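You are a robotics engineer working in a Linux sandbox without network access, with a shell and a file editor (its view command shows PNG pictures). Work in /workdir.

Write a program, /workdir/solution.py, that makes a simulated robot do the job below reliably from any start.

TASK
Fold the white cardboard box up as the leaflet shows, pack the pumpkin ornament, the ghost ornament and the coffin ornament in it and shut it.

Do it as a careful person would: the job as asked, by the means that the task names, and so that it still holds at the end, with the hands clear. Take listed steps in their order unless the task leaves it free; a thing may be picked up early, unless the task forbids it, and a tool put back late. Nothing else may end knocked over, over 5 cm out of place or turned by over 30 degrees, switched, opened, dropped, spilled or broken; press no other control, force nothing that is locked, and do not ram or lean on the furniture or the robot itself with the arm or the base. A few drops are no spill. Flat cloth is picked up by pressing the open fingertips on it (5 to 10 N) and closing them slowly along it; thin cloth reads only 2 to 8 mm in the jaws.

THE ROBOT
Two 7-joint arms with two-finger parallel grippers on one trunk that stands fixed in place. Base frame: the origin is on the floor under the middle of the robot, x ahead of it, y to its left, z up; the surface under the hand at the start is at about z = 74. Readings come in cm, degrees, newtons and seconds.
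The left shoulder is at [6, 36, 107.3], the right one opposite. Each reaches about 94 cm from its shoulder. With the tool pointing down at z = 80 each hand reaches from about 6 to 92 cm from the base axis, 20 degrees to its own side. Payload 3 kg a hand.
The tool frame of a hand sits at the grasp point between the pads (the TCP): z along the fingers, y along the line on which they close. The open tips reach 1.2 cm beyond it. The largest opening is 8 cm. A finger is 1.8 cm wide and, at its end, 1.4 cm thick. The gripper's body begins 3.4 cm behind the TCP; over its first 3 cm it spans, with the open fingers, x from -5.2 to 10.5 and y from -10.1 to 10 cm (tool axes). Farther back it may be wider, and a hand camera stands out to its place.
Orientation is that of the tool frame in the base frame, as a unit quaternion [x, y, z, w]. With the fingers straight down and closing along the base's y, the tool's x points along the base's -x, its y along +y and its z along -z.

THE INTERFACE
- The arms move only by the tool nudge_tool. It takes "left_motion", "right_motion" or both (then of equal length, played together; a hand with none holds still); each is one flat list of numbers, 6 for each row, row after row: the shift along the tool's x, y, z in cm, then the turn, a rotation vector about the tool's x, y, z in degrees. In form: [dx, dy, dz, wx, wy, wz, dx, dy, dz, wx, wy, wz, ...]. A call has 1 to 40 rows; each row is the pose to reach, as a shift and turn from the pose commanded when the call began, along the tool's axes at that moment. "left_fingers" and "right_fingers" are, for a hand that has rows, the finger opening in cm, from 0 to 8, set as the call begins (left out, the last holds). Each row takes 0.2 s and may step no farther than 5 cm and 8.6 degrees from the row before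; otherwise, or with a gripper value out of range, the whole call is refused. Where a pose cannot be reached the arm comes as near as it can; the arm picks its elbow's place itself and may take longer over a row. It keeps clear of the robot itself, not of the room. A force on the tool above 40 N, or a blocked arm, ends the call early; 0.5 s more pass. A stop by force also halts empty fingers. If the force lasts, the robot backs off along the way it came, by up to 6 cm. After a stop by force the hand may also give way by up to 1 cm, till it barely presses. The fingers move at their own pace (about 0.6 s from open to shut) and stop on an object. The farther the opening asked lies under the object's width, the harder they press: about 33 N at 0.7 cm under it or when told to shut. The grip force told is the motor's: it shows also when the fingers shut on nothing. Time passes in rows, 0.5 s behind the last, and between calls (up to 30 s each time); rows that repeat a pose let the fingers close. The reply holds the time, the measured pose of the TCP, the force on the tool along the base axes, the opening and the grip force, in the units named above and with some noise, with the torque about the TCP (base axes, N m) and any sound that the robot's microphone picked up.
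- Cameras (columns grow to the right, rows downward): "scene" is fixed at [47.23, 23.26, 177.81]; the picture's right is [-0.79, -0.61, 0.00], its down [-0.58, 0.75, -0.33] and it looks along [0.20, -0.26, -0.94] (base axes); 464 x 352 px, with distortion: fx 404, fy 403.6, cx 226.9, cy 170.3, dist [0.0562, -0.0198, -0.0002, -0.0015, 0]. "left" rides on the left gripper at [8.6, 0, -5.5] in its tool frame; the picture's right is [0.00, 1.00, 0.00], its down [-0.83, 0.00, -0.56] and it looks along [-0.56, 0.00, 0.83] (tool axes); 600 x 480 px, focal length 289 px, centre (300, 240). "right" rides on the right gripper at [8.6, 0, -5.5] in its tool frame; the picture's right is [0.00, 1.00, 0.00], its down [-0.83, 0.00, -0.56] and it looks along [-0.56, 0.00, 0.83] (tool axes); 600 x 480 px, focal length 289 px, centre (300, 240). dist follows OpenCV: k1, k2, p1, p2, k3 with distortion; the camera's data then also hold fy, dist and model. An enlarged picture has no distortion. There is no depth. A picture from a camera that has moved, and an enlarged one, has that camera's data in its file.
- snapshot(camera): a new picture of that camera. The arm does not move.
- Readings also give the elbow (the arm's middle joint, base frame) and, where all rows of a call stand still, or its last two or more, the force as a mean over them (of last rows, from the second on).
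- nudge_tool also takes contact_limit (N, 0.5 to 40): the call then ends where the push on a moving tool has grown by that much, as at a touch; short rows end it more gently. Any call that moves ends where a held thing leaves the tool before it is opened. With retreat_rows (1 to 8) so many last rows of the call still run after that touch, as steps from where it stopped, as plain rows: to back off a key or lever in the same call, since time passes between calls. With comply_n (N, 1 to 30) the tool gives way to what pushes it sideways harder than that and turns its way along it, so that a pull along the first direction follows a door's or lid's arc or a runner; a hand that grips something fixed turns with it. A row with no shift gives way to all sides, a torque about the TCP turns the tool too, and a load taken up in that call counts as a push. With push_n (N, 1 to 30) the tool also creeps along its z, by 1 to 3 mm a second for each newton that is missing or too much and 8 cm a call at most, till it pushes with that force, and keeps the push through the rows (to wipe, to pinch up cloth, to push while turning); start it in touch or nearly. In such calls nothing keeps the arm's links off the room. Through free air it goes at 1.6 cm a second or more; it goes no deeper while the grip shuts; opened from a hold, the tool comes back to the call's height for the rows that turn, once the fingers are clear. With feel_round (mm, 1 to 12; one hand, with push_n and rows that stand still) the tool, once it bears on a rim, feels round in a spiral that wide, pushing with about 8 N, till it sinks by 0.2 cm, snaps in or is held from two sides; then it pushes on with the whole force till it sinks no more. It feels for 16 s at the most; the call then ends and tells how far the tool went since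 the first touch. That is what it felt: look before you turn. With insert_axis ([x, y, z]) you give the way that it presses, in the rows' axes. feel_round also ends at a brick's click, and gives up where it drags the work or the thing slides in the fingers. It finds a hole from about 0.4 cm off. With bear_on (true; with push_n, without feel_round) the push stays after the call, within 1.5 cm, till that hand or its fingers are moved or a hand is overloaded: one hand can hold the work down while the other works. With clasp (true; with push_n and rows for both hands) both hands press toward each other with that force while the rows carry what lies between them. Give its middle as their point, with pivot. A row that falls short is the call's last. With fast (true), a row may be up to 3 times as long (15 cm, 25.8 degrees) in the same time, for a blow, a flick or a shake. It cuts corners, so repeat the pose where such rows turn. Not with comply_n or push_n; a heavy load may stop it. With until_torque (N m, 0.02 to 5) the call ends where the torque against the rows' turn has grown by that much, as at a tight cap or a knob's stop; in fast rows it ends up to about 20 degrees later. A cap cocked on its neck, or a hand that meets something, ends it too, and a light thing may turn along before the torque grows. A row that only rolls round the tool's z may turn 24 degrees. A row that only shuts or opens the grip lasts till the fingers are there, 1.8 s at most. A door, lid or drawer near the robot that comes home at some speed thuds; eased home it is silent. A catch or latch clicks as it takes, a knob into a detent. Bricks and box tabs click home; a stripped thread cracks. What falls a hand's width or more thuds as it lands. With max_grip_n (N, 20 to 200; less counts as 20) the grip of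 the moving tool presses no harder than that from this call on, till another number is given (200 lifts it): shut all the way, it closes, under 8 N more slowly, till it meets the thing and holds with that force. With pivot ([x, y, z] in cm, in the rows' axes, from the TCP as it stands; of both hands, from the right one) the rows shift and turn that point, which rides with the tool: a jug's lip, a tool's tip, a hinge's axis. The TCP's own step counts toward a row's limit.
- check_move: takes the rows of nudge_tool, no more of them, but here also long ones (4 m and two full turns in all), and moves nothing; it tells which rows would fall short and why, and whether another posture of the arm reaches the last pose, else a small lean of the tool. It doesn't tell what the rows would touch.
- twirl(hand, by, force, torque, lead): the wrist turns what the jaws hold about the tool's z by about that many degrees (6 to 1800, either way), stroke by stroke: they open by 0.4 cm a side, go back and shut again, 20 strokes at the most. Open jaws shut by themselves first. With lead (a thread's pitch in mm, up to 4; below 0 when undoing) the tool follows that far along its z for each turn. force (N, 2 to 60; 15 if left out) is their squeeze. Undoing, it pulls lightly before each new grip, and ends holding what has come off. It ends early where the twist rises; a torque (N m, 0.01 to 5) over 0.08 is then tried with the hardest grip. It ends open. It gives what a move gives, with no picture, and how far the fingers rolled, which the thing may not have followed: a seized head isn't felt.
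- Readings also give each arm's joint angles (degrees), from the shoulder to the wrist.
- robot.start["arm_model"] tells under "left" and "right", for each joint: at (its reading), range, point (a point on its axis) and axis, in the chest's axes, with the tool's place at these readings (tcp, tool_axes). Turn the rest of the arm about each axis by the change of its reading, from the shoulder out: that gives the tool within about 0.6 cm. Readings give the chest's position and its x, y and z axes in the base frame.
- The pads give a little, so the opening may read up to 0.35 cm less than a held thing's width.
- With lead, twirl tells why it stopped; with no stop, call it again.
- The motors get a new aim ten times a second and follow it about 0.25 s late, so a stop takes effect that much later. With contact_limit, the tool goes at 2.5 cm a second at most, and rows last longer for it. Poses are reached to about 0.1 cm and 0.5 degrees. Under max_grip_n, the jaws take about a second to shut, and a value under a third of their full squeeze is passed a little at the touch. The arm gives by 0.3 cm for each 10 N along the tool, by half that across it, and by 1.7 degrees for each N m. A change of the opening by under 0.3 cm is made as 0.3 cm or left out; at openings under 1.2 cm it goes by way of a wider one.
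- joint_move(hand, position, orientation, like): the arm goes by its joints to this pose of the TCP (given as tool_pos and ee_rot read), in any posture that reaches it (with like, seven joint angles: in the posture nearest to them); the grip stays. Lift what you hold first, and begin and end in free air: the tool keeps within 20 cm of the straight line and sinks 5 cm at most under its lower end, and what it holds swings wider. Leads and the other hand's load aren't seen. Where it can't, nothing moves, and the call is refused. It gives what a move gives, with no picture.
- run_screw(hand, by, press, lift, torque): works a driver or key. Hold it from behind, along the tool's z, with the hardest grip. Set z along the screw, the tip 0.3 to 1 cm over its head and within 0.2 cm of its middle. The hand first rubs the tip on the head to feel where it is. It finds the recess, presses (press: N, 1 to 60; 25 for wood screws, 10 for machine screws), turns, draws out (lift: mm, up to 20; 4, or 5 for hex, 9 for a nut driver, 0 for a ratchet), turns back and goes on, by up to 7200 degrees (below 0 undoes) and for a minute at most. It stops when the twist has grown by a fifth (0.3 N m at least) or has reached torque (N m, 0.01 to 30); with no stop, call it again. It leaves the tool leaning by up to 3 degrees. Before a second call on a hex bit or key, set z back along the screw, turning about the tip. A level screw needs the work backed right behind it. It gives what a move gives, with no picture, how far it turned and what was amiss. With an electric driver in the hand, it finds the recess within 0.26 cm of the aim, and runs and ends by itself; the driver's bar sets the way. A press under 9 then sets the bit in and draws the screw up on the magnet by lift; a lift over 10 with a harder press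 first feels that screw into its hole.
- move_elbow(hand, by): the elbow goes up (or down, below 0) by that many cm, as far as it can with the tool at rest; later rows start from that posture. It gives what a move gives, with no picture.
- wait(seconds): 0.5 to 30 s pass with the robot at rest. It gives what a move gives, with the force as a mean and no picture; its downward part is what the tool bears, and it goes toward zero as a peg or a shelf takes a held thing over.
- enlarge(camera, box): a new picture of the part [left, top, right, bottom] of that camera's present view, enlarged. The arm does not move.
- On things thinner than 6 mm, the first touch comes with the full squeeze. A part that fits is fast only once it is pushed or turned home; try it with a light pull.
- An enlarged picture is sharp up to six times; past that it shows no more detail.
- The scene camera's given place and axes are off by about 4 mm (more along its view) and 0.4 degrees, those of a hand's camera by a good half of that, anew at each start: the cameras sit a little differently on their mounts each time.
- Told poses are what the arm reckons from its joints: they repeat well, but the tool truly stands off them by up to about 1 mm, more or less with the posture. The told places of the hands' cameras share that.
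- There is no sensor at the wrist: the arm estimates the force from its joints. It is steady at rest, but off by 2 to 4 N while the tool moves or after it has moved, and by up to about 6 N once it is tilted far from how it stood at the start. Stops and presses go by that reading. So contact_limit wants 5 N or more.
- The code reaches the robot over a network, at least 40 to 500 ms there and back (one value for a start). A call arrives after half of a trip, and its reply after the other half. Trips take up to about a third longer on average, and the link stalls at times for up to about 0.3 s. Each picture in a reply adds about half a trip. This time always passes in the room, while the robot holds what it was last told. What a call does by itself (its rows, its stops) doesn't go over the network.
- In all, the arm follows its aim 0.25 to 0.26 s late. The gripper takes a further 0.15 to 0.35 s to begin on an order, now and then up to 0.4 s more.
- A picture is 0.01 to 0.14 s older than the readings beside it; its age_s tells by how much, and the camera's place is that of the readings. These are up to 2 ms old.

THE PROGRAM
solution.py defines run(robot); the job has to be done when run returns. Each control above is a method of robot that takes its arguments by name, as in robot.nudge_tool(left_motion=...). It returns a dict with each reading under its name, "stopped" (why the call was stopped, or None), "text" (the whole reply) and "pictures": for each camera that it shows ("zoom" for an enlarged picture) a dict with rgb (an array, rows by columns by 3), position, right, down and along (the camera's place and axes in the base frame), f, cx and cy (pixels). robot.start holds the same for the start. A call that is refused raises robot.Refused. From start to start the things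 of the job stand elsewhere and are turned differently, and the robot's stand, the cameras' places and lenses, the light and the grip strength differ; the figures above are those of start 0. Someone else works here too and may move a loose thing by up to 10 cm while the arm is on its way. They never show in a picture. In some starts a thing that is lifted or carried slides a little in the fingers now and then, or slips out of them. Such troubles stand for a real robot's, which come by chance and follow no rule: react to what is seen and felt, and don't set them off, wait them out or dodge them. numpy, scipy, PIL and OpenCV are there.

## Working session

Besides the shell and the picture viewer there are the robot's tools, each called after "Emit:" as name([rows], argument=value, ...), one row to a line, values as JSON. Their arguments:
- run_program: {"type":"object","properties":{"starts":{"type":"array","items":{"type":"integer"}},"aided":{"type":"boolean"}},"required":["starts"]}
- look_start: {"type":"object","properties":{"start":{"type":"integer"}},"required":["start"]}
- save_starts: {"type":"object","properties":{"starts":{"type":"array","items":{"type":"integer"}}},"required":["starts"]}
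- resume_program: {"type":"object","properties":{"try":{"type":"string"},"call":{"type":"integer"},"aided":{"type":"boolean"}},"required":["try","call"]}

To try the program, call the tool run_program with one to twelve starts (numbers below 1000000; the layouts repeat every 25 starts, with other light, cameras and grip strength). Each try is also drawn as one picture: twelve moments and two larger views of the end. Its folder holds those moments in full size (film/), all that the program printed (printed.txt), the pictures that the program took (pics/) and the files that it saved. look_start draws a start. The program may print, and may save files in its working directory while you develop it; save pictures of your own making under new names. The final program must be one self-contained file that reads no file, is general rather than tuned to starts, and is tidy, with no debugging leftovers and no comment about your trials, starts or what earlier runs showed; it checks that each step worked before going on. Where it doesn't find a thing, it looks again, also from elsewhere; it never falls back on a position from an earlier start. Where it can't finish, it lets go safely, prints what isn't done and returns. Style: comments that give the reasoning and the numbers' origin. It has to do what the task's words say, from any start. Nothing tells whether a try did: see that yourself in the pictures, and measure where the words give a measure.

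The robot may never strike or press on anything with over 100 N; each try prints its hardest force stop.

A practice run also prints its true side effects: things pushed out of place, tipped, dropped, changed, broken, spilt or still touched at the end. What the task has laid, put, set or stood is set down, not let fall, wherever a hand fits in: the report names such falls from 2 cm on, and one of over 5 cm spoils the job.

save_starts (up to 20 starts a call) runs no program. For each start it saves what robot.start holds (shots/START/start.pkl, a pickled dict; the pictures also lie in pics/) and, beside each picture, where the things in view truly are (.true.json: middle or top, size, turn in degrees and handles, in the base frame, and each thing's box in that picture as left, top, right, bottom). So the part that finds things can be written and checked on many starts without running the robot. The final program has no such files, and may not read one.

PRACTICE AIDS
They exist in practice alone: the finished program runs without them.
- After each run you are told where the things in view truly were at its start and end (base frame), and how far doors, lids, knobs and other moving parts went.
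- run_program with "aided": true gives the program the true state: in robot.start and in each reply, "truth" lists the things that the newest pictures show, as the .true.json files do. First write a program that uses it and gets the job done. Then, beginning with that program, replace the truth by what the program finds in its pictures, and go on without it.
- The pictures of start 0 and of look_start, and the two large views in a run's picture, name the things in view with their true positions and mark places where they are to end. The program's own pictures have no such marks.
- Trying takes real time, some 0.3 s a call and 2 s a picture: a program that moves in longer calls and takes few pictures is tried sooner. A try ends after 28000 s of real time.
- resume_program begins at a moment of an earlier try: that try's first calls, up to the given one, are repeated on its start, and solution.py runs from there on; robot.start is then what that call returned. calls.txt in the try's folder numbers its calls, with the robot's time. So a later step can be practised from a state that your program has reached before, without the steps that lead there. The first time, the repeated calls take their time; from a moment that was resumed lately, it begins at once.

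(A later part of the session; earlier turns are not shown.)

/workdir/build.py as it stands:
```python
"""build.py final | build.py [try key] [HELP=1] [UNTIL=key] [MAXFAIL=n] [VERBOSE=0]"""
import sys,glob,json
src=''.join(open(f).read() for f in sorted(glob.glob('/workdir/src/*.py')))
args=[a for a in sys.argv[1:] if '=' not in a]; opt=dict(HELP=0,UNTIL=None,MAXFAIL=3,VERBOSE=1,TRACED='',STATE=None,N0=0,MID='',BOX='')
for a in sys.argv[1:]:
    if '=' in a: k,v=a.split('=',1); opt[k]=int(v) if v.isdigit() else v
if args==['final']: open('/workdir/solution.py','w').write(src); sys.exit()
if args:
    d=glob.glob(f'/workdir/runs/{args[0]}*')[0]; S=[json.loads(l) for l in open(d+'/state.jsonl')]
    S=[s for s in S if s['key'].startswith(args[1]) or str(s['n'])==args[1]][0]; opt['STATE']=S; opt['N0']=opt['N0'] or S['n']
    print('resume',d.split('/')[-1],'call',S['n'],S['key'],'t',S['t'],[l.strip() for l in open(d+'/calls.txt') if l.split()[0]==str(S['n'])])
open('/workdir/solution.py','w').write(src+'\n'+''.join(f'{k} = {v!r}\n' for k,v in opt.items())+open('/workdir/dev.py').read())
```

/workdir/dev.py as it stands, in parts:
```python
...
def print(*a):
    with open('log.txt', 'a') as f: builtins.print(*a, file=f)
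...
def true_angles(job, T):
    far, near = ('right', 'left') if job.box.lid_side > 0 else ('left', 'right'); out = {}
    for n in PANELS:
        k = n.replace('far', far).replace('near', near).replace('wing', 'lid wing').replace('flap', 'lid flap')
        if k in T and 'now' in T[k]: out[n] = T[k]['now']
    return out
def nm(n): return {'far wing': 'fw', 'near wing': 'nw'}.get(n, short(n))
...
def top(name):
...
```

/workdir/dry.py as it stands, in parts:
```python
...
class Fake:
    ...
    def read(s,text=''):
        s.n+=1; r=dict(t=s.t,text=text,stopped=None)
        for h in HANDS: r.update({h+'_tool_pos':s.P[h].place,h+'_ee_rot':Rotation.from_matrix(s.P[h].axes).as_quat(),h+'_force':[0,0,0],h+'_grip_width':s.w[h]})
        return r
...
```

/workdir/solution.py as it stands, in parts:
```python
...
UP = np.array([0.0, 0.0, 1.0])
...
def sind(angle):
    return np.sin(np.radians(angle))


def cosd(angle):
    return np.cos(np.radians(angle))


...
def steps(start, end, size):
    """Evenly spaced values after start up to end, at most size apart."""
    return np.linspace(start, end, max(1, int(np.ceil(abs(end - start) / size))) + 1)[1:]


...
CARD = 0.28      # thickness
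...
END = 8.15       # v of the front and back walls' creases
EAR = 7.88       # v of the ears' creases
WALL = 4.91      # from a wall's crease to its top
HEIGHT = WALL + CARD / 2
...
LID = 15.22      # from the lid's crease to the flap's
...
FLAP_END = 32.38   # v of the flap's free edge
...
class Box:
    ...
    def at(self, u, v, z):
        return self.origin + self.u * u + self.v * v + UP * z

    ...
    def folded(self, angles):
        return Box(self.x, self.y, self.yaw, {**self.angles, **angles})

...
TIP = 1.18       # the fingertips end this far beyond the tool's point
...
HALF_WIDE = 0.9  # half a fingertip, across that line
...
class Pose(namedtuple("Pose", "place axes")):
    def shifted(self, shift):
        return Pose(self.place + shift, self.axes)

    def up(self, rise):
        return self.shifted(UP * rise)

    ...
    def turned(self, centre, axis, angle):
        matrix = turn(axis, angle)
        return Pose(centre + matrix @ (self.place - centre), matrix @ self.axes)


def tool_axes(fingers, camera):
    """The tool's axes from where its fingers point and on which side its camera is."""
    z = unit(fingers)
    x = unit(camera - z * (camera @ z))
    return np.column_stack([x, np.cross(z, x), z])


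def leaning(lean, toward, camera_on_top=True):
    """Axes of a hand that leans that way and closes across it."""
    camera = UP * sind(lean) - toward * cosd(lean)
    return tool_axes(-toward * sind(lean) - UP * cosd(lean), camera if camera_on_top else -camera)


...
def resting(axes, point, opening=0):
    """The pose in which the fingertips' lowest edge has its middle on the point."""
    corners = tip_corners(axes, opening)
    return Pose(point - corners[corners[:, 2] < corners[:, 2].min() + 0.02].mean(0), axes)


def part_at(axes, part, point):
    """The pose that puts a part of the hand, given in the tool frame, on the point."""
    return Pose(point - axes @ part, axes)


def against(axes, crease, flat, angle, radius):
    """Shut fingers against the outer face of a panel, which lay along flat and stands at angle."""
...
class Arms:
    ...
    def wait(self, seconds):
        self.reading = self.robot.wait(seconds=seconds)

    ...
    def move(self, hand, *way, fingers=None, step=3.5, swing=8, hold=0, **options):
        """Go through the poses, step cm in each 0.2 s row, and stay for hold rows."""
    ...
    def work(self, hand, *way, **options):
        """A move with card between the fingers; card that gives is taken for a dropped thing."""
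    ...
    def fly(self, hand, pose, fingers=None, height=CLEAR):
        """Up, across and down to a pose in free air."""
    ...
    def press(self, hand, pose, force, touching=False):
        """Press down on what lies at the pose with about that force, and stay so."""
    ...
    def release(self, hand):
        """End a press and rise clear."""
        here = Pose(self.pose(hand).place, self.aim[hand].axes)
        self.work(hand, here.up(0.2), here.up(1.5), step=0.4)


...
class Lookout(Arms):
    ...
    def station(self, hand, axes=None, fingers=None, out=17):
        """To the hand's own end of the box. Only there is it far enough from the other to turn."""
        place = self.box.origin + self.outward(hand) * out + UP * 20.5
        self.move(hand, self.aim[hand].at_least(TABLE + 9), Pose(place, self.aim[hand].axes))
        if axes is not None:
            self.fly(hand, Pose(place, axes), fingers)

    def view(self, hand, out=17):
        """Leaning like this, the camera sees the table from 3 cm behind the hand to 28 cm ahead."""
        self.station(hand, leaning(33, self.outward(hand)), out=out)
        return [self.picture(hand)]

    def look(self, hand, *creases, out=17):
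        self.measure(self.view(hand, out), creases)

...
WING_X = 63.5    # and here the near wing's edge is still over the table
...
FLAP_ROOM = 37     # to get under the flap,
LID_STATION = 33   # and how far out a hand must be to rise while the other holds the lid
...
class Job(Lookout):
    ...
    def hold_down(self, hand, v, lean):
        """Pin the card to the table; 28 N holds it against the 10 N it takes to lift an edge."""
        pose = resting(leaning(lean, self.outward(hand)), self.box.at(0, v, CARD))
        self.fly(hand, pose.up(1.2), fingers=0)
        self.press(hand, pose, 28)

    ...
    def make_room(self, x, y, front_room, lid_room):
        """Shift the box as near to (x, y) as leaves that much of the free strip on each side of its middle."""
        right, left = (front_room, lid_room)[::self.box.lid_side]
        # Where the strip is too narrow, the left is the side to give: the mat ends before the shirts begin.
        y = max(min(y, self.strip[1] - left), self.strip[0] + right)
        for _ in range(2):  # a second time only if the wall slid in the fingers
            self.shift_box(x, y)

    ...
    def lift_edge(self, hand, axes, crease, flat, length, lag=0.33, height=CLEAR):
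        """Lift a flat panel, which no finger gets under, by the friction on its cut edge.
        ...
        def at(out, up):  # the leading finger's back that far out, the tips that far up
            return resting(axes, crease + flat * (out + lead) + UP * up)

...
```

```bash
cd /workdir && ls runs | grep '^066'; for d in runs/066_*; do python3 - "$d" <<'EOF'
import sys,json
for l in open(sys.argv[1]+'/state.jsonl'):
    s=json.loads(l)
    if s['key'].startswith('fold_lid'): print(sys.argv[1][5:],s['n'],round(s['t']),[round(x,1) for x in s['box'][:3]],[round(x) for x in s['strip']])
EOF
done; sed -n 156,200p solution.py; sed -n 478,546p solution.py; d=$(ls -d runs/066_* | head -1); sed -n '/fold_lid_panels/,$p' $d/log.txt | cut -c1-170
```

```text
066_start223
066_start224
066_start225
066_start226
066_start227
066_start228
066_start230
066_start231
066_start232
066_start233
066_start234
066_start238
066_start223 296 682 [60.9, 19.3, -178.5] [-14, 42]
066_start224 285 678 [60.6, 19.8, -179.1] [-20, 43]
066_start225 283 626 [60.9, 19.5, -179.2] [-16, 42]
066_start226 288 603 [60.7, 19.5, -179.3] [-14, 42]
066_start227 294 601 [61.0, 20.7, -179.1] [-12, 43]
066_start228 295 625 [61.0, 19.8, 179.8] [-14, 43]
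066_start230 282 598 [60.8, 9.4, -178.7] [-24, 32]
066_start231 284 612 [61.0, 18.1, -179.7] [-15, 42]
066_start232 282 593 [61.0, 16.3, -179.2] [-17, 42]
066_start233 280 578 [61.1, 19.5, -179.7] [-15, 42]
066_start234 291 638 [60.4, 19.6, -178.2] [-18, 42]
066_start238 284 579 [60.9, 9.6, 1.8] [-13, 42]
class Box:
    """Where the box stands and how far each crease is folded."""

    def __init__(self, x, y, yaw, angles=None):
        self.x, self.y, self.yaw = x, y, wrapped(yaw)
        self.angles = dict(angles or {})
        self.locked = self.angles.get("front wall", 0) > 82  # unlocked, it springs much further back
        if self.locked:
            self.angles.update(TRAY)
        self.origin = np.array([x, y, TABLE])
        self.v = np.array([-sind(yaw), cosd(yaw), 0.0])
        self.lid_side = 1 if self.v[1] > 0 else -1  # +1 with the lid to the robot's left
        self.u = np.cross(self.v, UP) * self.lid_side
        # Each hand works at the end that lies on its own side, so the arms never cross.
        self.back, self.front = HANDS[::self.lid_side]

    def at(self, u, v, z):
        return self.origin + self.u * u + self.v * v + UP * z

    def holds(self, point):
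        """Whether a thing with its middle there is well inside the walls."""
        return max(abs((point - self.origin) @ axis) for axis in (self.u, self.v)) < 6.8

    def moved(self, x, y, yaw):
        return Box(x, y, yaw, self.angles)

    def folded(self, angles):
        return Box(self.x, self.y, self.yaw, {**self.angles, **angles})

    def frames(self):
        """name: (matrix, offset) that take a point of the flat blank to the base frame."""
        frames = {"base": (np.column_stack([self.u, self.v, UP]), self.origin)}
        for name, (parent, point, axis, _) in PANELS.items():
            if parent:
                fold = turn([*axis, 0], self.angles.get(name, 0))
                point = np.array([*point, CARD / 2])
                matrix, offset = frames[parent]
                frames[name] = (matrix @ fold, matrix @ (point - fold @ point) + offset)
        return frames

    def corners(self):
        """name: the panel's corners in the base frame."""
        return {name: np.insert(PANELS[name][3], 2, CARD / 2, axis=1) @ matrix.T + offset
                for name, (matrix, offset) in self.frames().items()}

def best_fit(fits):
    return max(fits, key=lambda fit: fit[1])[0]


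def locate(box, pictures, panels=PANELS):
    """The fit from that pose or, unless it is clearly right, the best from eight poses round it."""
    best, share = fit_box(box, pictures, panels)
    for angle in range(0, 360, 45):
        if share > CLEAR_FIT:
            break
        other = fit_box(box.moved(box.x + 1.5 * cosd(angle), box.y + 1.5 * sind(angle), box.yaw), pictures, panels)
        if other[1] > share + 0.05:
            best, share = other
    return best, share


def edge_support(box, pictures, name):
    """How well the edges of one panel, and of those on it, show where the box has them.

    A face may be in shade or seen edge-on, so any sharp change of colour counts as an edge.
    """
    family, frames = hanging_on([name]), box.frames()
    sharp = RIM_CUT & ((RIM_NAME != "wall top") | (box.angles.get("wall top", 0) > 45))
    for child in family[1:]:
        _, point, (x, y), _ = PANELS[child]
        if box.angles.get(child, 0) > 45:
            sharp |= (RIM_NAME == child) & (np.abs((RIM_POINT[:, :2] - point) @ [y, -x]) < 0.01)
    pick = sharp & np.isin(RIM_NAME, family)
    rim, along = (placed(frames, RIM_PANEL[pick], RIM_POINT[pick] + UP * CARD / 2 + shift)
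                  for shift in (0, 0.1 * np.cross(UP, RIM_OUTWARD[pick])))
    total = 0
    for picture in pictures:
        spots = cross_sections(*edge_axes(picture, rim, along), np.arange(-3, 4))
        profile = cv2.remap(picture.log, np.float32(spots.reshape(len(rim), -1, 2)), None, cv2.INTER_LINEAR)
        change = np.abs(np.diff(profile.reshape(*spots.shape[:3], 3).mean(2), axis=1)).max(axis=(1, 2))
        seen = picture.shows(rim) & (first_hit(frames, picture.place()[0], rim) > -0.5)
        # Grain and flutes change by under 4 % a px, edges by 20. A missing edge speaks against the box.
        total += ((ramp(change, 0.04, 0.2) - 0.3) * seen).sum()
    return total


def scan_crease(box, pictures, name):
    """The box with one crease at the angle that shows best; as it is, if that shows half as well."""
    shapes = [box] + [box.folded(shape) for shape in FRONT_SHAPES.values() if name == "front wall"]
    trials = [shape.folded({name: angle}) for shape in shapes for angle in range(0, 100, 3)]  # none stays bent further
    supports = [edge_support(trial, pictures, name) for trial in trials]
    enough = max(supports) - abs(max(supports)) / 2 - 1
    return box if edge_support(box, pictures, name) > enough else trials[np.argmax(supports)]


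def refit(box, pictures, creases):
    """Like locate, but those creases may stand at any angle."""
    if creases:
        rough, share = locate(box, pictures, apart_from(creases))
        box = rough if share > GOOD_FIT else box
    for crease in creases:
        box = scan_crease(box, pictures, crease)
    return locate(box, pictures)


# Outline, marks on the face and the best grip's place along the length, from rectified close-ups.
Ornament = namedtuple("Ornament", "outline marks grip width")
ORNAMENTS = {
    "ghost": Ornament(both_halves([(2.07, -2.55), (1.85, 0.9), (1.5, 1.9), (0.6, 2.6)]),
                      [(-0.53, 1.0), (0.53, 1.0), (0, -0.25)], 0.0, 4.1),
    "coffin": Ornament(both_halves([(1.07, -2.7), (1.88, 1.0), (1.05, 2.7)]),
                       [(-0.75, 0.5), (0, 0.5), (0.7, 0.6)], 0.5, 3.8),
    "pumpkin": Ornament(both_halves([(1.15, -2.45), (2.1, -1.7), (2.55, -0.6), (2.35, 0.4), (1.6, 1.2),
                                     (0.45, 1.55), (0.3, 2.3)]),
== [296] fold_lid_panels[] t682
  [309] look l s0.92 (63.5,23.4,-180) e[-0.01 -0.12  0.19]
  [323] look r s1.00 (63.5,23.2,-180) e[-0.04 -0.25  0.12]
  [325] right hand out of reach, approached as far as the arm can: row 1
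  [331] feel z75.57 off[0.  0.3]
  [336] lift_edge off[0.  0.3] fw=17
  [340] bend_inward off[0.  0.3] fw=94
  [343] right hand out of reach, approached as far as the arm can: row 1
  [349] feel z75.57 off[0.  0.3]
  [353] lift_edge off[0.1 0.4] nw=15
  [357] bend_inward off[0.1 0.4] nw=95
  [362] look r s0.99 (63.6,23.4,-180) e[ 0.02 -0.25  0.12] fw=94/94 nw=95/95
  [369] feel z75.37 off[-0.   0.2]
  [374] lift_edge off[-0.   0.2] flap=17
  [381] fold_flap off[-0.   0.2] flap=62
  [385] look r s0.95 (63.7,23.5,180) e[ 0.05 -0.12 -0.02] flap=60/62
== [387] pack['pumpkin'] t888
  [400] look l s0.90 (59.1,19.4,-180) e[ 0.08 -0.11  0.48]
  [405] pumpkin s0.81 [ 59.67 -18.33] -106 [59.5, -18.3, 75.8] -104.0 0
  [409] pumpkin s0.80 [ 59.77 -18.43] -106 [59.5, -18.3, 75.8] -104.0 0
  [414] feel z76.11 WT=88
  [420] look l s0.92 (59.1,19.4,-180) e[ 0.1  -0.09  0.48]
  [436] pumpkin s0.80 [62.22 17.34] -90 [62.2, 17.5, 75.2] -88.0 0
== [436] pack['ghost'] t974
  [442] ghost s0.87 [ 68.17 -20.33] -106 [67.9, -20.4, 75.8] -104.0 0
  [446] ghost s0.90 [ 68.17 -20.63] -106 [67.9, -20.4, 75.8] -104.0 0
  [457] look l s0.91 (59.1,19.4,-180) e[ 0.13 -0.11  0.33]
  [473] ghost s0.75 [55.14 16.87] -90 [55.2, 17.0, 75.2] -89.0 0
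== [473] pack['coffin'] t1034
  [479] coffin s0.75 [ 76.5  -22.67] -102 [76.4, -22.6, 75.8] -104.0 0
  [483] coffin s0.79 [ 76.6  -22.77] -102 [76.4, -22.6, 75.8] -104.0 0
  [494] look l s0.92 (59.1,19.4,-180) e[ 0.11 -0.09  0.37]
  [510] coffin s0.78 [57.29 21.79] -6 [57.2, 22.1, 75.2] -3.0 0
== [510] shut[] t1094
  [522] look r s0.89 (59.1,19.3,-180) e[ 0.05 -0.21  0.32]
  [534] look r s0.72 (59.1,19.3,-180) e[ 0.06 -0.19  0.21] BW=19/20
  [534] raise_lid off[-0.1  0.2] BW=20
  [549] press lag[0.16 0.02 1.01] F18 off[-0.1  0.2] BW=90 lid=62
  [549] swing_lid_over off[-0.1  0.2]
  [555] tuck_flap BW=87 lid=84 flap=92 FBE=89
  [557] press_lid_home off[0.  0.2] lid=94 flap=86
  [566] look r s0.87 (59.1,19.2,-180) e[ 0.01 -0.28  0.39] flap=36/86 BW=87/88 lid=93/94
The box is folded, packed and shut.
end [574] t1254 box(59,20,-180) FW=89 BW=88 lid=94 flap=86 fw=92 nw=90
```

```bash
cd /workdir && cat > x1.py <<'EOF'

def tr(s, what):
    A = true_angles(s, s.robot.T); b = s.robot.T.get('box')
    print(f'  [{s.robot.n}] {what}', ' '.join(f'{nm(n)}={A.get(n, -1):.1f}' for n in ('back wall', 'lid', 'flap')), b['centre'], b['yaw'], b.get('tilt'))
def exp(self):
    self.make_room(WING_X, -20 * self.box.lid_side, END + 5, FLAP_ROOM)
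    back, front = self.box.back, self.box.front
    self.station(back, out=LID_STATION)
    self.station(front, leaning(38, -self.box.v))
    self.hold_down(front, 17.5, 38)
    self.look(back, out=LID_STATION)
    box = self.box
    crease = box.at(-4.2, END + WALL + LID, 0); length = FLAP_END - END - WALL - LID
    axes = tool_axes(box.v * sind(6) - UP * cosd(6), -box.u)
    self.station(back, axes, out=LID_STATION)
    self.lift_edge(back, axes, crease, box.v, length)
    self.move(back, self.aim[back].up(2).shifted(box.v * 2), step=1.5)
    self.station(back, out=LID_STATION)
    self.release(front)
    on_wall = resting(leaning(55, -self.box.v), self.box.at(0, -EAR, HEIGHT + 0.05), 5)
    self.station(front, on_wall.axes, fingers=5)
    self.fly(front, on_wall.up(1.2))
    self.press(front, on_wall, 16)
    self.box = box.folded({'flap': 17})
    self.look(back, out=LID_STATION); box = self.box
    tr(self, 'held')
    def tip(v, up, lean): return part_at(leaning(lean, box.v), [HALF_WIDE, 0, TIP], box.at(0, v, up))
    def pushing(wall, lid):
        crease = box.at(0, END + WALL * cosd(wall), CARD / 2 + WALL * sind(wall))
        return against(leaning(35, box.v), crease, box.v, wall + lid, LID + 2.3)
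    self.move(back, tip(FLAP_END + 3, 4, 0), tip(FLAP_END + 1, 1, 0), fingers=0)
    self.move(back, tip(FLAP_END + .7, .25, 0), step=.3)
    self.move(back, tip(FLAP_END - .2, .35, 3), tip(FLAP_END - .9, 1.5, 15), step=.4, swing=4); tr(self, 'under')
    self.move(back, tip(FLAP_END - 2, 4, 30), pushing(14, 0), step=.6, swing=4); tr(self, '14')
    for a, b in (((14, 0), (45, 3)), ((45, 3), (79, 10)), ((79, 10), (90, 17)), ((90, 17), (90, 22))):
        a, b = np.array(a), np.array(b)
        self.move(back, *(pushing(*a + (b - a) * k) for k in steps(0, 1, 4 / (b - a).sum())), hold=1); tr(self, f'{b}')
    self.wait(2)
    self.move(back, *(pushing(w, 8) for w in steps(90, 22, 6)), hold=1); tr(self, 'lowered')
    self.move(back, self.aim[back].shifted(box.v * 5))
    self.box = box.folded({'back wall': 37, 'lid': 6})
    self.look(back, 'back wall', 'lid', out=LID_STATION); tr(self, 'rest')
    def on_lid(angle):
        return resting(leaning(0, box.v), box.at(0, END + 10 * cosd(angle), CARD + 10 * sind(angle)))
    self.move(back, on_lid(50).up(18).shifted(box.v * 4), on_lid(50).up(4))
    self.move(back, *map(on_lid, steps(50, 20, 5)), hold=1); tr(self, 'down20')
    self.move(back, *map(on_lid, steps(20, 1, 3)), hold=1); tr(self, 'down1')
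    self.wait(8); tr(self, 'held 8')
    self.move(back, *map(on_lid, steps(1, 50, 7)), on_lid(50).up(18).shifted(box.v * 4), hold=1); tr(self, 'let up')
    self.station(back, out=LID_STATION); tr(self, 'later')
    self.release(front); self.station(front, leaning(38, -self.box.v)); tr(self, 'front off')
    pose = resting(leaning(38, -box.v), box.at(0, 17.5, CARD))
    self.fly(front, pose.up(8), fingers=0)
    self.move(front, pose.up(1.2), step=1); tr(self, 'nearly')
    self.press(front, pose, 28); tr(self, 'pinned')
    self.view(back, LID_STATION); tr(self, 'viewed')
    raise SystemExit
Job.fold_lid_panels = exp
top('fold_lid_panels')
EOF
python3 build.py 066_start233 fold_lid_panels && cat x1.py >> solution.py && python3 -c "import ast;ast.parse(open('solution.py').read())"
```

```text
resume 066_start233 call 280 fold_lid_panels[] t 578.4 ['280 578.4 s nudge_tool']
```

Emit:
resume_program(try="066_start233", call=280, aided=true)

```text
start 233: the program ran to its end; ended at 1142 s after 295 calls; force stops 0; side effects: order box lid is still touched; picture: runs/068_start233/film.png
truly, at the start (base frame, cm): white cardboard box middle [66.5, 21.2, 74.1], turned 166.0 degrees; pumpkin ornament middle [57.8, -22.3, 75.8], turned -79.0 degrees; white cardboard box inside top [66.5, 21.0, 74.3], turned 166.0 degrees; ghost ornament middle [66.2, -20.7, 75.8], turned -79.0 degrees; coffin ornament middle [74.9, -19.1, 75.8], turned -79.0 degrees; ornament board middle [66.2, -20.7, 74.4], turned -79.0 degrees; pumpkin lid middle [78.6, -36.5, 77.7], turned -90.0 degrees; white cardboard box right side middle [56.7, 23.6, 74.1], turned to -0.0 degrees (shut 90.0, open 0.0); white cardboard box front wall middle [69.0, 31.5, 74.1],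 turned to -0.0 degrees (shut 90.0, open 0.0); white cardboard box right front ear middle [59.2, 34.0, 74.1], turned to -0.0 degrees (shut 90.0, open 0.0); white cardboard box lid flap middle [59.4, -8.3, 74.1], turned to 0.0 degrees (shut 90.0, open 0.0); white cardboard box wall top middle [69.6, 34.2, 74.1], turned to -0.0 degrees (shut 90.0, open 0.0); white cardboard box inner wall middle [70.3, 36.9, 74.1], turned to 0.0 degrees (shut 90.0, open 0.0); plywood bat middle [85.8, -36.5, 77.6], turned -90.0 degrees; white cardboard box back wall middle [64.0, 10.9, 74.1], turned to -0.0 degrees (shut 90.0, open 0.0); white cardboard box right back ear middle [54.2, 13.3, 74.1], turned to 0.0 degrees (shut 90.0, open 0.0)
truly, at the end (base frame, cm): white cardboard box middle [63.6, 22.3, 74.2], turned -180.0 degrees; pumpkin ornament middle [57.8, -22.3, 75.8], turned -79.0 degrees; white cardboard box inside top [63.6, 22.1, 74.3], turned -180.0 degrees; ghost ornament middle [66.2, -20.7, 75.8], turned -79.0 degrees; coffin ornament middle [74.9, -19.1, 75.8], turned -79.0 degrees; white cardboard box lid middle [63.6, 1.5, 74.1], turned to 0.0 degrees (shut 90.0, open 0.0); white cardboard box back wall middle [63.6, 11.6, 74.1], turned to -0.0 degrees (shut 90.0, open 0.0); white cardboard box right lid wing middle [54.6, 1.2, 74.2], turned to 0.1 degrees (shut 90.0, open 0.0); white cardboard box left lid wing middle [72.7, 1.2, 74.2], turned to 0.1 degrees (shut 90.0, open 0.0); white cardboard box right back ear middle [58.7, 14.4, 76.6], turned to 90.4 degrees (shut 90.0, open 0.0); white cardboard box left back ear middle [68.5, 14.4, 76.6], turned to 88.2 degrees (shut 90.0, open 0.0); white cardboard box lid flap middle [63.7, -7.9, 75.0], turned to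 25.7 degrees (shut 90.0, open 0.0); white cardboard box right side middle [55.9, 22.2, 76.6], turned to 89.1 degrees (shut 90.0, open 0.0); white cardboard box left side middle [71.3, 22.3, 76.6], turned to 89.1 degrees (shut 90.0, open 0.0); ornament board middle [66.2, -20.7, 74.4], turned -79.0 degrees; white cardboard box inner wall middle [63.6, 29.7, 76.7], turned to 94.0 degrees (shut 90.0, open 0.0)
truly, parts that move: white cardboard box right side turns from 90 (shut) to 0 (open) degrees: -0 at the start, -0 to 143.3 on the way, 89.1 at the end; white cardboard box front wall turns from 90 (shut) to 0 (open) degrees: -0 at the start, -0 to 90.6 on the way, 89.4 at the end; white cardboard box right front ear turns from 90 (shut) to 0 (open) degrees: -0 at the start, -14.7 to 159.6 on the way, 89.6 at the end; white cardboard box lid flap turns from 90 (shut) to 0 (open) degrees: 0 at the start, 0 to 56.8 on the way, 25.7 at the end; white cardboard box wall top turns from 90 (shut) to 0 (open) degrees: -0 at the start, -0 to 89.3 on the way, 85.1 at the end; white cardboard box inner wall turns from 90 (shut) to 0 (open) degrees: 0 at the start, 0 to 109.3 on the way, 94 at the end; white cardboard box back wall turns from 90 (shut) to 0 (open) degrees: -0 at the start, -0.2 to 0.6 on the way, -0 at the end; white cardboard box right back ear turns from 90 (shut) to 0 (open) degrees: 0 at the start, -15 to 160.5 on the way, 90.4 at the end
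```

```bash
cd /workdir && ls runs/068_start233 && cut -c1-200 runs/068_start233/log.txt; tail -5 runs/068_start233/calls.txt; head -2 runs/068_start233/calls.txt
```

```text
calls.txt
film
film.png
log.txt
looks.pkl
pics
printed.txt
q.jsonl
solution.py
state.jsonl
== [280] fold_lid_panels[] t578
  [293] look l s0.94 (63.5,22.1,180) e[-0.04 -0.17 -0.08]
  [303] press lag[ 0.27 -0.19  1.33] F29 off[0.  0.2] IW=92 FS=89 FBE=89 NS=89 NBE=91
  [307] look r s1.00 (63.4,22.3,-180) e[-0.13 -0.04  0.09]
  [314] feel z75.37 
  [318] lift_edge off[0.2 0.1] flap=16
  [328] press lag[0.07 0.12 0.53] F14 FW=89 WT=87 FFE=90 NFE=90
  [332] look r s0.92 (63.4,22.4,180) e[-0.11 -0.02 -0.13]
  [332] held BW=-0.0 lid=0.0 flap=15.6 [63.5, 22.4, 74.1] -180.0 0
  [335] under BW=-0.0 lid=0.6 flap=30.7 [63.5, 22.4, 74.1] -180.0 0
  [336] 14 BW=-0.0 lid=7.7 flap=35.9 [63.5, 22.5, 74.1] -180.0 0
  [337] [45  3] BW=0.4 lid=7.7 flap=17.2 [64.1, 25.6, 74.1] -178.0 0
  [338] [79 10] BW=0.4 lid=-0.5 flap=17.2 [64.1, 25.6, 74.1] -178.0 0
  [339] [90 17] BW=0.4 lid=-0.5 flap=17.2 [64.1, 25.6, 74.1] -178.0 0
  [340] [90 22] BW=0.4 lid=-0.5 flap=17.2 [64.1, 25.6, 74.1] -178.0 0
  [342] lowered BW=0.4 lid=-0.5 flap=17.2 [64.1, 25.6, 74.1] -178.0 0
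  [347] look r s0.00 (63.4,22.4,180) e[-0.71 -3.22 -2.13] BW=63/0 lid=6/-0
Trying to fold the flap and the wings: the box is not where it should be
   at measure < measure < measure < look < exp off[0.7 3.2] {'l': array([63.04, 30.68, 80.09]), 'r': array([ 63.41, -10.66,  94.49])}
  [387] look l s0.66 (64.0,25.6,-178) e[-0.1   0.01  0.1 ] flap=17/17 BW=24/0 lid=6/-0 fw=84/0 nw=58/0
== [387] fold_lid_panels[] t776
  [400] look l s0.84 (63.5,22.1,180) e[-0.   -0.16 -0.44] BW=24/0 lid=6/-0 fw=84/0 nw=58/0
  [410] press lag[ 0.34 -0.17  1.25] F27 off[0.  0.2]
  [414] look r s0.00 (63.5,22.1,180) e[-0.   -0.16 -0.44] BW=24/-0 lid=6/0 fw=84/0 nw=58/0
Trying to fold the flap and the wings: the box is not where it should be
   at measure < measure < measure < look < exp off[0.  0.2] {'l': array([63.34,  4.7 , 75.78]), 'r': array([ 63.25, -10.81,  94.55])}
  [454] look l s0.94 (63.4,22.2,180) e[-0.07 -0.05 -0.46] flap=17/17 fw=0/0 nw=0/0
== [454] fold_lid_panels[] t905
  [464] press lag[ 0.33 -0.13  1.27] F29 
  [468] look r s1.00 (63.3,22.3,180) e[-0.2  -0.02 -0.24]
  [475] feel z75.36 off[0.2 0. ]
  [479] lift_edge off[0.2 0. ] flap=26
  [489] press lag[0.14 0.07 0.56] F14 
  [493] look r s0.92 (63.3,22.3,180) e[-0.06  0.01 -0.26]
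  [493] held BW=0.0 lid=0.0 flap=25.9 [63.4, 22.3, 74.1] 180.0 0
  [496] under BW=0.0 lid=0.1 flap=33.8 [63.5, 22.3, 74.1] 180.0 0
  [497] 14 BW=0.0 lid=5.2 flap=32.2 [63.5, 22.3, 74.2] 180.0 0
  [498] [45  3] BW=0.4 lid=5.2 flap=25.7 [63.5, 27.7, 74.1] 180.0 0
  [499] [79 10] BW=0.4 lid=-0.5 flap=25.7 [63.5, 27.7, 74.1] 180.0 0
  [500] [90 17] BW=0.4 lid=-0.5 flap=25.7 [63.5, 27.7, 74.1] 180.0 0
  [501] [90 22] BW=0.4 lid=-0.5 flap=25.7 [63.5, 27.7, 74.1] 180.0 0
  [503] lowered BW=0.4 lid=-0.5 flap=25.7 [63.5, 27.7, 74.1] 180.0 0
  [508] look r s0.00 (63.3,22.3,180) e[-0.16 -5.39 -0.26] BW=99/0 lid=6/-0
Trying to fold the flap and the wings: the box is not where it should be
   at measure < measure < measure < look < exp off[0.2 5.4] {'l': array([63.1 , 30.66, 80.1 ]), 'r': array([ 63.21, -10.69,  94.48])}
  [548] look l s0.67 (63.4,27.7,179) e[-0.1  -0.02 -0.62] flap=28/26 BW=29/0 lid=6/-0 fw=101/0 nw=56/0
== [548] fold_lid_panels[] t1082
  [561] look l s0.83 (63.6,22.2,180) e[-0.03 -0.11 -0.3 ] BW=30/0 lid=7/-0 fw=101/0 nw=55/0
  [571] press lag[ 0.3 -0.2  1.3] F29 IW=94
  [575] look r s0.25 (63.4,20.3,180) e[-0.23 -2.04 -0.01] BW=30/-0 lid=9/0 fw=103/0 nw=56/0
Trying to fold the flap and the wings: the box is not where it should be
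   at measure < measure < measure < look < exp  {'l': array([63.42,  4.7 , 75.78]), 'r': array([ 63.34, -10.85,  94.54])}
dev stop
end [575] t1142 box(64,22,-180) FW=89 BW=-0 lid=0 flap=26 fw=0 nw=0
571 1136.4 s nudge_tool
572 1137.4 s nudge_tool
573 1140.5 s nudge_tool
574 1141.6 s wait
575 1141.7 s snapshot
1 2.8 s nudge_tool
2 4.3 s nudge_tool
```

```bash
cd /workdir && ls runs/068_start233/film; sed -n 50,64p runs/068_start233/calls.txt; python3 - <<'EOF'
import json
for l in open('/workdir/runs/068_start233/q.jsonl'):
    r=json.loads(l)
    if 326<=r[0]<=343 or 494<=r[0]<=500: print(r[0], 'Fl',r[4],'Fr',r[5],'L',r[6],'R',r[7])
EOF
```

```text
00_0s.png
01_39s.png
02_80s.png
03_119s.png
04_174s.png
05_257s.png
06_364s.png
07_515s.png
08_706s.png
09_832s.png
10_977s.png
11_1142s.png
50 85.8 s check_move
51 90.3 s nudge_tool
52 93.2 s nudge_tool
53 94.7 s nudge_tool
54 96.7 s nudge_tool
55 98.7 s nudge_tool
56 100.3 s nudge_tool
57 101.7 s nudge_tool
58 104.4 s nudge_tool
59 105.5 s wait
60 105.7 s snapshot
61 108.9 s nudge_tool
62 111.8 s nudge_tool
63 113.0 s nudge_tool
64 114.3 s nudge_tool
326 Fl [1.5, -1.8, -0.2] Fr [1.1, -0.2, -0.9] L [63.28, 30.64, 80.88] R [63.52, -10.76, 94.42]
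327 Fl [1.5, -1.6, 10.5] Fr [1.2, -0.2, -0.9] L [63.32, 30.74, 80.64] R [63.5, -10.77, 94.43]
328 Fl [1.4, -1.6, 13.7] Fr [1.2, -0.2, -1.0] L [63.2, 30.73, 80.63] R [63.5, -10.77, 94.43]
329 Fl [1.5, -1.7, 13.6] Fr [1.1, -0.2, -1.0] L [63.2, 30.73, 80.63] R [63.5, -10.77, 94.44]
330 Fl [2.3, -0.9, 13.6] Fr [0.9, -0.7, 3.2] L [63.2, 30.73, 80.63] R [63.51, -10.8, 94.44]
333 Fl [1.8, -1.3, 13.5] Fr [0.4, 0.2, 1.4] L [63.18, 30.72, 80.63] R [63.34, -11.94, 76.21]
334 Fl [1.8, -1.3, 12.6] Fr [0.5, 0.1, 1.7] L [63.19, 30.73, 80.63] R [63.4, -11.64, 75.4]
335 Fl [1.5, -1.8, 12.7] Fr [0.6, -4.1, 2.8] L [63.19, 30.73, 80.63] R [63.34, -10.42, 76.43]
336 Fl [1.0, -1.7, 12.4] Fr [1.0, -3.8, 4.0] L [63.2, 30.72, 80.63] R [63.36, -9.12, 79.98]
337 Fl [1.9, -3.0, -0.8] Fr [0.0, -0.1, 2.5] L [63.04, 30.64, 80.09] R [63.38, -2.49, 90.97]
338 Fl [2.0, -3.1, -1.1] Fr [-0.6, -2.0, 3.2] L [63.05, 30.64, 80.09] R [63.41, 11.47, 96.82]
339 Fl [1.8, -3.1, -1.0] Fr [0.6, -0.3, 3.8] L [63.04, 30.65, 80.09] R [63.35, 17.79, 96.24]
340 Fl [1.7, -2.9, -1.3] Fr [0.9, -1.4, 6.1] L [63.04, 30.64, 80.09] R [63.4, 19.21, 95.8]
342 Fl [1.7, -1.2, -1.0] Fr [1.8, -1.4, 3.5] L [63.05, 30.63, 80.09] R [63.38, -6.98, 85.04]
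343 Fl [2.3, -1.3, -1.3] Fr [-0.2, -0.7, 2.7] L [63.04, 30.68, 80.07] R [63.33, -11.99, 85.05]
494 Fl [0.7, -2.1, 14.9] Fr [-0.9, 1.4, 0.7] L [63.24, 30.71, 80.63] R [63.19, -12.02, 76.21]
495 Fl [0.6, -2.1, 14.7] Fr [0.9, 1.5, 1.1] L [63.25, 30.71, 80.63] R [63.17, -11.61, 75.47]
496 Fl [0.9, -2.0, 14.3] Fr [-1.0, -0.8, 0.6] L [63.25, 30.7, 80.63] R [63.18, -10.34, 76.43]
497 Fl [1.5, -1.9, 14.7] Fr [0.4, -0.8, 2.7] L [63.26, 30.7, 80.63] R [63.23, -9.06, 79.85]
498 Fl [2.8, -2.1, 0.0] Fr [-2.4, -2.1, 2.6] L [63.1, 30.64, 80.09] R [63.24, -2.52, 90.98]
499 Fl [2.3, -1.9, 0.1] Fr [-1.9, -1.2, 3.1] L [63.11, 30.65, 80.09] R [63.26, 11.39, 96.91]
500 Fl [2.4, -1.8, 0.0] Fr [-1.1, -1.3, 1.7] L [63.1, 30.65, 80.1] R [63.29, 17.76, 96.27]
```

View /workdir/runs/068_start233/film.png

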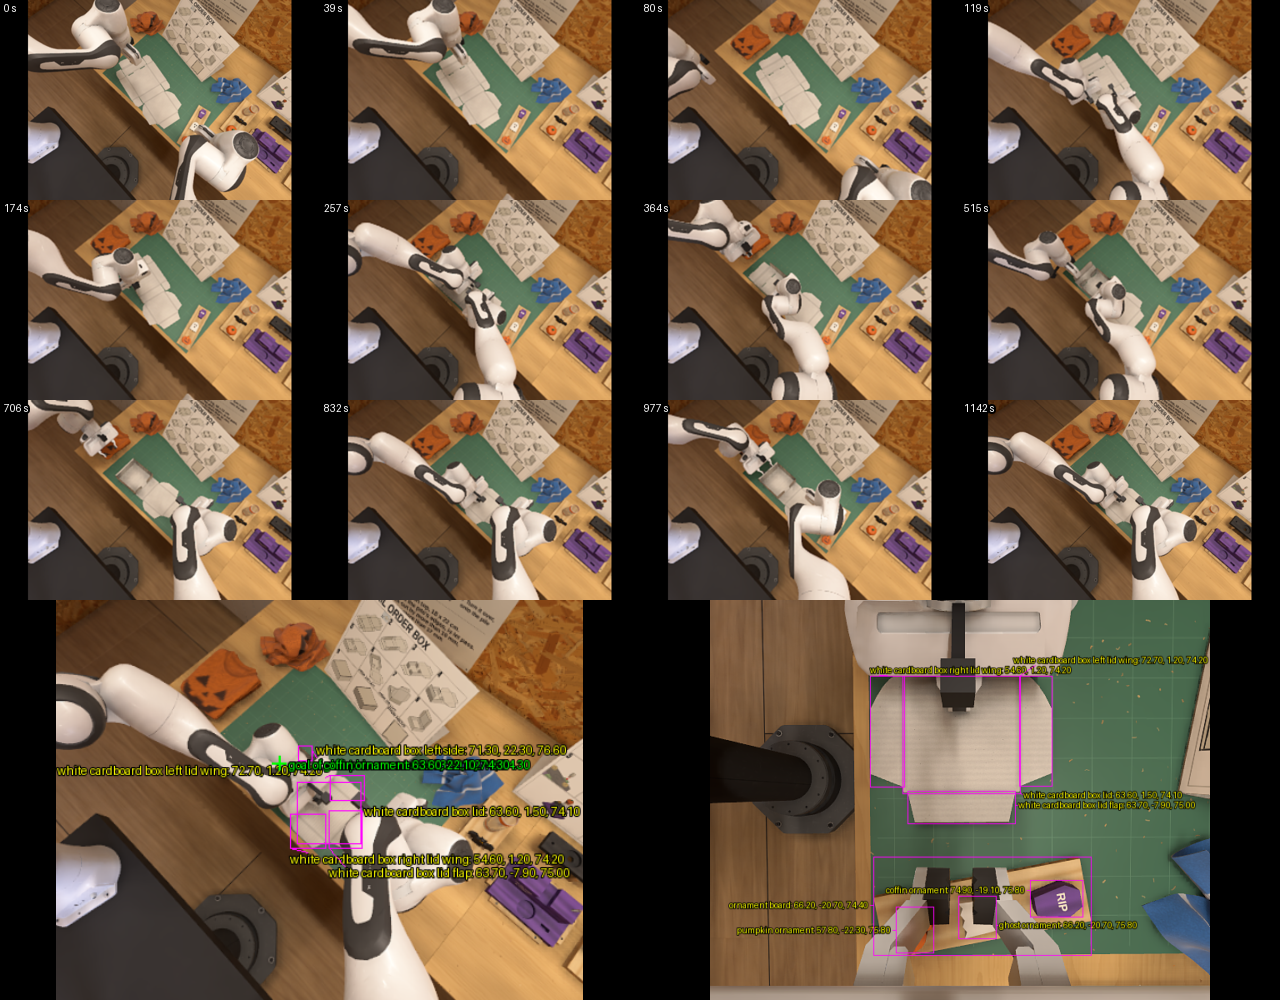

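```bash
cd /workdir
cat > x2.py <<'EOF'

def tr(s, what):
    A = true_angles(s, s.robot.now); b = s.robot.T.get('box')
    print(f'  [{s.robot.n}] {what}', ' '.join(f'{nm(n)}={A[n]:.1f}' for n in ('back wall', 'lid', 'flap') if n in A), b['centre'], b['yaw'], b.get('tilt'), s.robot.now.get('lid flap', {}).get('centre'))
def exp(self):
    self.make_room(WING_X, -20 * self.box.lid_side, END + 5, FLAP_ROOM)
    box = self.box; back, front = box.back, box.front
    self.station(back, out=LID_STATION)
    self.look(back, out=LID_STATION); box = self.box
    grip = Pose(box.at(0, -7.83, 3.9), tool_axes(-UP, -box.u))
    self.station(front, grip.axes)
    self.fly(front, grip.up(3.5), fingers=4)
    self.move(front, grip, step=1)
    self.work(front, fingers=0, hold=4)
    def tilted(a): return grip.turned(box.at(0, -END - CARD / 2, 0), np.cross(box.v, UP), a)
    self.work(front, tilted(14), swing=2, hold=2); tr(self, 'tilted')
    def pushing(wall, lid):
        crease = box.at(0, END + WALL * cosd(wall), CARD / 2 + WALL * sind(wall))
        return against(leaning(45, box.v), crease, box.v, wall + lid, LID + 2)
    start = pushing(14, 0)
    self.move(back, start.shifted(box.v * 6).up(6), fingers=0)
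    self.move(back, start.shifted(box.v * 6), start, step=1.2, hold=1); tr(self, 'under')
    self.work(front, grip, swing=2, hold=2); tr(self, 'level')
    for a, b in (((14, 0), (25, 3)), ((25, 3), (45, 5)), ((45, 5), (79, 10)), ((79, 10), (90, 17)), ((90, 17), (90, 22))):
        a, b = np.array(a), np.array(b)
        self.move(back, *(pushing(*a + (b - a) * k) for k in steps(0, 1, 4 / (b - a).sum())), hold=1); tr(self, f'{b}')
    self.wait(2)
    self.move(back, *(pushing(w, 8) for w in steps(90, 22, 6)), hold=1); tr(self, 'lowered')
    self.move(back, self.aim[back].shifted(box.v * 5))
    self.box = box.folded({'back wall': 37, 'lid': 6})
    self.view(back, LID_STATION); tr(self, 'rest')
    def on_lid(angle):
        return resting(leaning(0, box.v), box.at(0, END + 10 * cosd(angle), CARD + 10 * sind(angle)))
    self.move(back, on_lid(50).up(18).shifted(box.v * 10), on_lid(50).up(18).shifted(box.v * 4), on_lid(50).up(4))
    self.move(back, *map(on_lid, steps(50, 20, 5)), hold=1); tr(self, 'down20')
    self.move(back, *map(on_lid, steps(20, 1, 3)), hold=1); tr(self, 'down1')
    self.wait(8); tr(self, 'held 8')
    self.move(back, *map(on_lid, steps(1, 50, 7)), on_lid(50).up(18).shifted(box.v * 4), hold=1); tr(self, 'let up')
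    self.view(back, LID_STATION); tr(self, 'later')
    self.work(front, fingers=3.5, hold=3); self.move(front, self.aim[front].up(5))
    self.station(front, leaning(38, -self.box.v)); tr(self, 'front off')
    pose = resting(leaning(38, -box.v), box.at(0, 17.5, CARD))
    self.fly(front, pose.up(8), fingers=0)
    self.move(front, pose.up(1.2), step=1); tr(self, 'nearly')
    self.press(front, pose, 28); tr(self, 'pinned')
    self.view(back, LID_STATION); tr(self, 'viewed')
    raise SystemExit
Job.fold_lid_panels = exp
top('fold_lid_panels')
EOF
python3 build.py 066_start233 fold_lid_panels MAXFAIL=0 && cat x2.py >> solution.py && python3 -c "import ast;ast.parse(open('solution.py').read())"
```

```text
resume 066_start233 call 280 fold_lid_panels[] t 578.4 ['280 578.4 s nudge_tool']
```

Emit:
resume_program(try="066_start233", call=280, aided=true)

```text
start 233: the program ran to its end; ended at 704 s after 65 calls; force stops 0; side effects: order box lid is still touched; picture: runs/069_start233/film.png
truly, at the start (base frame, cm): white cardboard box middle [66.5, 21.2, 74.1], turned 166.0 degrees; pumpkin ornament middle [57.8, -22.3, 75.8], turned -79.0 degrees; white cardboard box inside top [66.5, 21.0, 74.3], turned 166.0 degrees; ghost ornament middle [66.2, -20.7, 75.8], turned -79.0 degrees; coffin ornament middle [74.9, -19.1, 75.8], turned -79.0 degrees; ornament board middle [66.2, -20.7, 74.4], turned -79.0 degrees; pumpkin lid middle [78.6, -36.5, 77.7], turned -90.0 degrees; white cardboard box right side middle [56.7, 23.6, 74.1], turned to -0.0 degrees (shut 90.0, open 0.0); white cardboard box front wall middle [69.0, 31.5, 74.1], turned to -0.0 degrees (shut 90.0, open 0.0); white cardboard box right front ear middle [59.2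, 34.0, 74.1], turned to -0.0 degrees (shut 90.0, open 0.0); white cardboard box lid flap middle [59.4, -8.3, 74.1], turned to 0.0 degrees (shut 90.0, open 0.0); white cardboard box wall top middle [69.6, 34.2, 74.1], turned to -0.0 degrees (shut 90.0, open 0.0); white cardboard box inner wall middle [70.3, 36.9, 74.1], turned to 0.0 degrees (shut 90.0, open 0.0); plywood bat middle [85.8, -36.5, 77.6], turned -90.0 degrees; white cardboard box back wall middle [64.0, 10.9, 74.1], turned to -0.0 degrees (shut 90.0, open 0.0); white cardboard box right back ear middle [54.2, 13.3, 74.1], turned to 0.0 degrees (shut 90.0, open 0.0)
truly, at the end (base frame, cm): white cardboard box middle [63.6, 22.4, 74.8], turned -179.0 degrees; pumpkin ornament middle [57.8, -22.3, 75.8], turned -79.0 degrees; white cardboard box inside top [63.6, 22.2, 75.0], turned -179.0 degrees; ghost ornament middle [66.2, -20.7, 75.8], turned -79.0 degrees; coffin ornament middle [74.9, -19.1, 75.8], turned -79.0 degrees; white cardboard box lid middle [63.8, 1.7, 74.1], turned to 1.8 degrees (shut 90.0, open 0.0); white cardboard box back wall middle [63.7, 11.8, 74.2], turned to 2.0 degrees (shut 90.0, open 0.0); white cardboard box right lid wing middle [54.7, 1.3, 74.2], turned to 0.1 degrees (shut 90.0, open 0.0); white cardboard box left lid wing middle [72.8, 1.5, 74.1], turned to 0.1 degrees (shut 90.0, open 0.0); white cardboard box right back ear middle [58.7, 14.5, 76.8], turned to 91.0 degrees (shut 90.0, open 0.0); white cardboard box left back ear middle [68.6, 14.4, 76.8], turned to 89.1 degrees (shut 90.0, open 0.0); white cardboard box lid flap middle [63.8, -7.9, 74.2], turned to 1.4 degrees (shut 90.0, open 0.0); white cardboard box right side middle [55.9, 22.2, 77.3], turned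 to 89.2 degrees (shut 90.0, open 0.0); white cardboard box left side middle [71.3, 22.3, 77.3], turned to 89.2 degrees (shut 90.0, open 0.0); ornament board middle [66.2, -20.7, 74.4], turned -79.0 degrees; white cardboard box inner wall middle [63.5, 29.7, 77.9], turned to 93.0 degrees (shut 90.0, open 0.0)
truly, parts that move: white cardboard box right side turns from 90 (shut) to 0 (open) degrees: -0 at the start, -0 to 89.2 on the way, 89.2 at the end; white cardboard box front wall turns from 90 (shut) to 0 (open) degrees: -0 at the start, -0 to 90.5 on the way, 89.4 at the end; white cardboard box right front ear turns from 90 (shut) to 0 (open) degrees: -0 at the start, -0 to 89.6 on the way, 89.6 at the end; white cardboard box lid flap turns from 90 (shut) to 0 (open) degrees: 0 at the start, 0 to 2.3 on the way, 1.4 at the end; white cardboard box wall top turns from 90 (shut) to 0 (open) degrees: -0 at the start, -0 to 89.3 on the way, 86.1 at the end; white cardboard box inner wall turns from 90 (shut) to 0 (open) degrees: 0 at the start, 0 to 93.2 on the way, 93 at the end; white cardboard box back wall turns from 90 (shut) to 0 (open) degrees: -0 at the start, -1.7 to 90.5 on the way, 2 at the end; white cardboard box right back ear turns from 90 (shut) to 0 (open) degrees: 0 at the start, 0 to 91.1 on the way, 91 at the end
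```

```bash
cd /workdir && cut -c1-200 $(ls -d runs/* | tail -1)/log.txt
```

```text
== [280] fold_lid_panels[] t578
  [293] look l s0.93 (63.5,22.2,-180) e[ 0.07 -0.07  0.21]
  [298] look r s0.91 (63.3,22.4,-180) e[-0.1   0.05  0.34]
  [305] tilted BW=-1.7 lid=-0.7 flap=0.0 [63.5, 22.7, 76.1] -180.0 13 [63.7, -7.0, 82.2]
  [307] under lid=-0.7 flap=0.0 [63.5, 22.7, 76.1] -180.0 13 [63.7, -7.0, 82.1]
  [308] level lid=8.3 flap=1.0 [63.5, 22.4, 74.3] -179.0 1 [63.9, -7.0, 80.5]
  [309] [25  3] lid=13.4 flap=2.2 [63.5, 22.4, 74.3] -179.0 1 [63.9, -5.3, 84.8]
  [310] [45  5] lid=13.8 flap=2.3 [63.5, 22.4, 74.3] -179.0 1 [63.9, -0.5, 91.0]
  [311] [79 10] lid=11.8 flap=2.3 [63.5, 22.4, 74.3] -179.0 1 [63.7, 12.9, 96.4]
  [312] [90 17] BW=90.5 lid=15.4 flap=2.3 [63.5, 22.4, 74.2] -179.0 1 [63.6, 19.3, 95.8]
  [313] [90 22] BW=90.5 lid=20.7 flap=2.3 [63.5, 22.4, 74.3] -179.0 1 [63.7, 20.8, 95.3]
  [315] lowered lid=6.8 flap=1.5 [63.5, 22.4, 74.2] -179.0 0 [63.9, -1.3, 90.0]
  [320] rest BW=39.6 lid=6.5 flap=1.4 [63.5, 22.4, 74.2] -179.0 0 [63.9, -1.5, 89.7]
  [322] down20 BW=15.4 lid=4.1 [63.5, 22.4, 74.2] -179.0 0 None
  [323] down1 BW=0.2 lid=1.0 [63.5, 22.4, 74.2] -179.0 0 None
  [324] held 8 BW=0.2 lid=1.2 [63.5, 22.4, 74.2] -179.0 0 None
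  [325] let up BW=1.2 lid=3.3 [63.5, 22.4, 74.2] -179.0 0 None
  [329] later BW=1.7 lid=3.7 flap=1.4 [63.5, 22.4, 74.2] -179.0 0 [63.9, -7.9, 75.9]
  [333] front off lid=3.7 flap=1.4 [63.5, 22.4, 74.1] -179.0 0 [63.9, -7.9, 76.0]
  [336] nearly BW=1.9 lid=3.7 flap=1.4 [63.5, 22.4, 74.1] -179.0 0 [63.9, -7.9, 76.0]
  [341] press lag[ 0.26 -0.15  1.32] F30 off[0.3 0. ] IW=93 BW=2 FS=89 FBE=89 NS=89 NBE=91
  [341] pinned BW=2.0 lid=1.8 flap=1.4 [63.6, 22.4, 74.8] -179.0 4 [63.8, -7.9, 74.2]
  [345] viewed BW=2.0 lid=1.8 flap=1.4 [63.6, 22.4, 74.8] -179.0 4 [63.8, -7.9, 74.2]
dev stop
end [345] t704 box(64,22,-179) FW=89 BW=2 lid=2 flap=1 fw=0 nw=0
```

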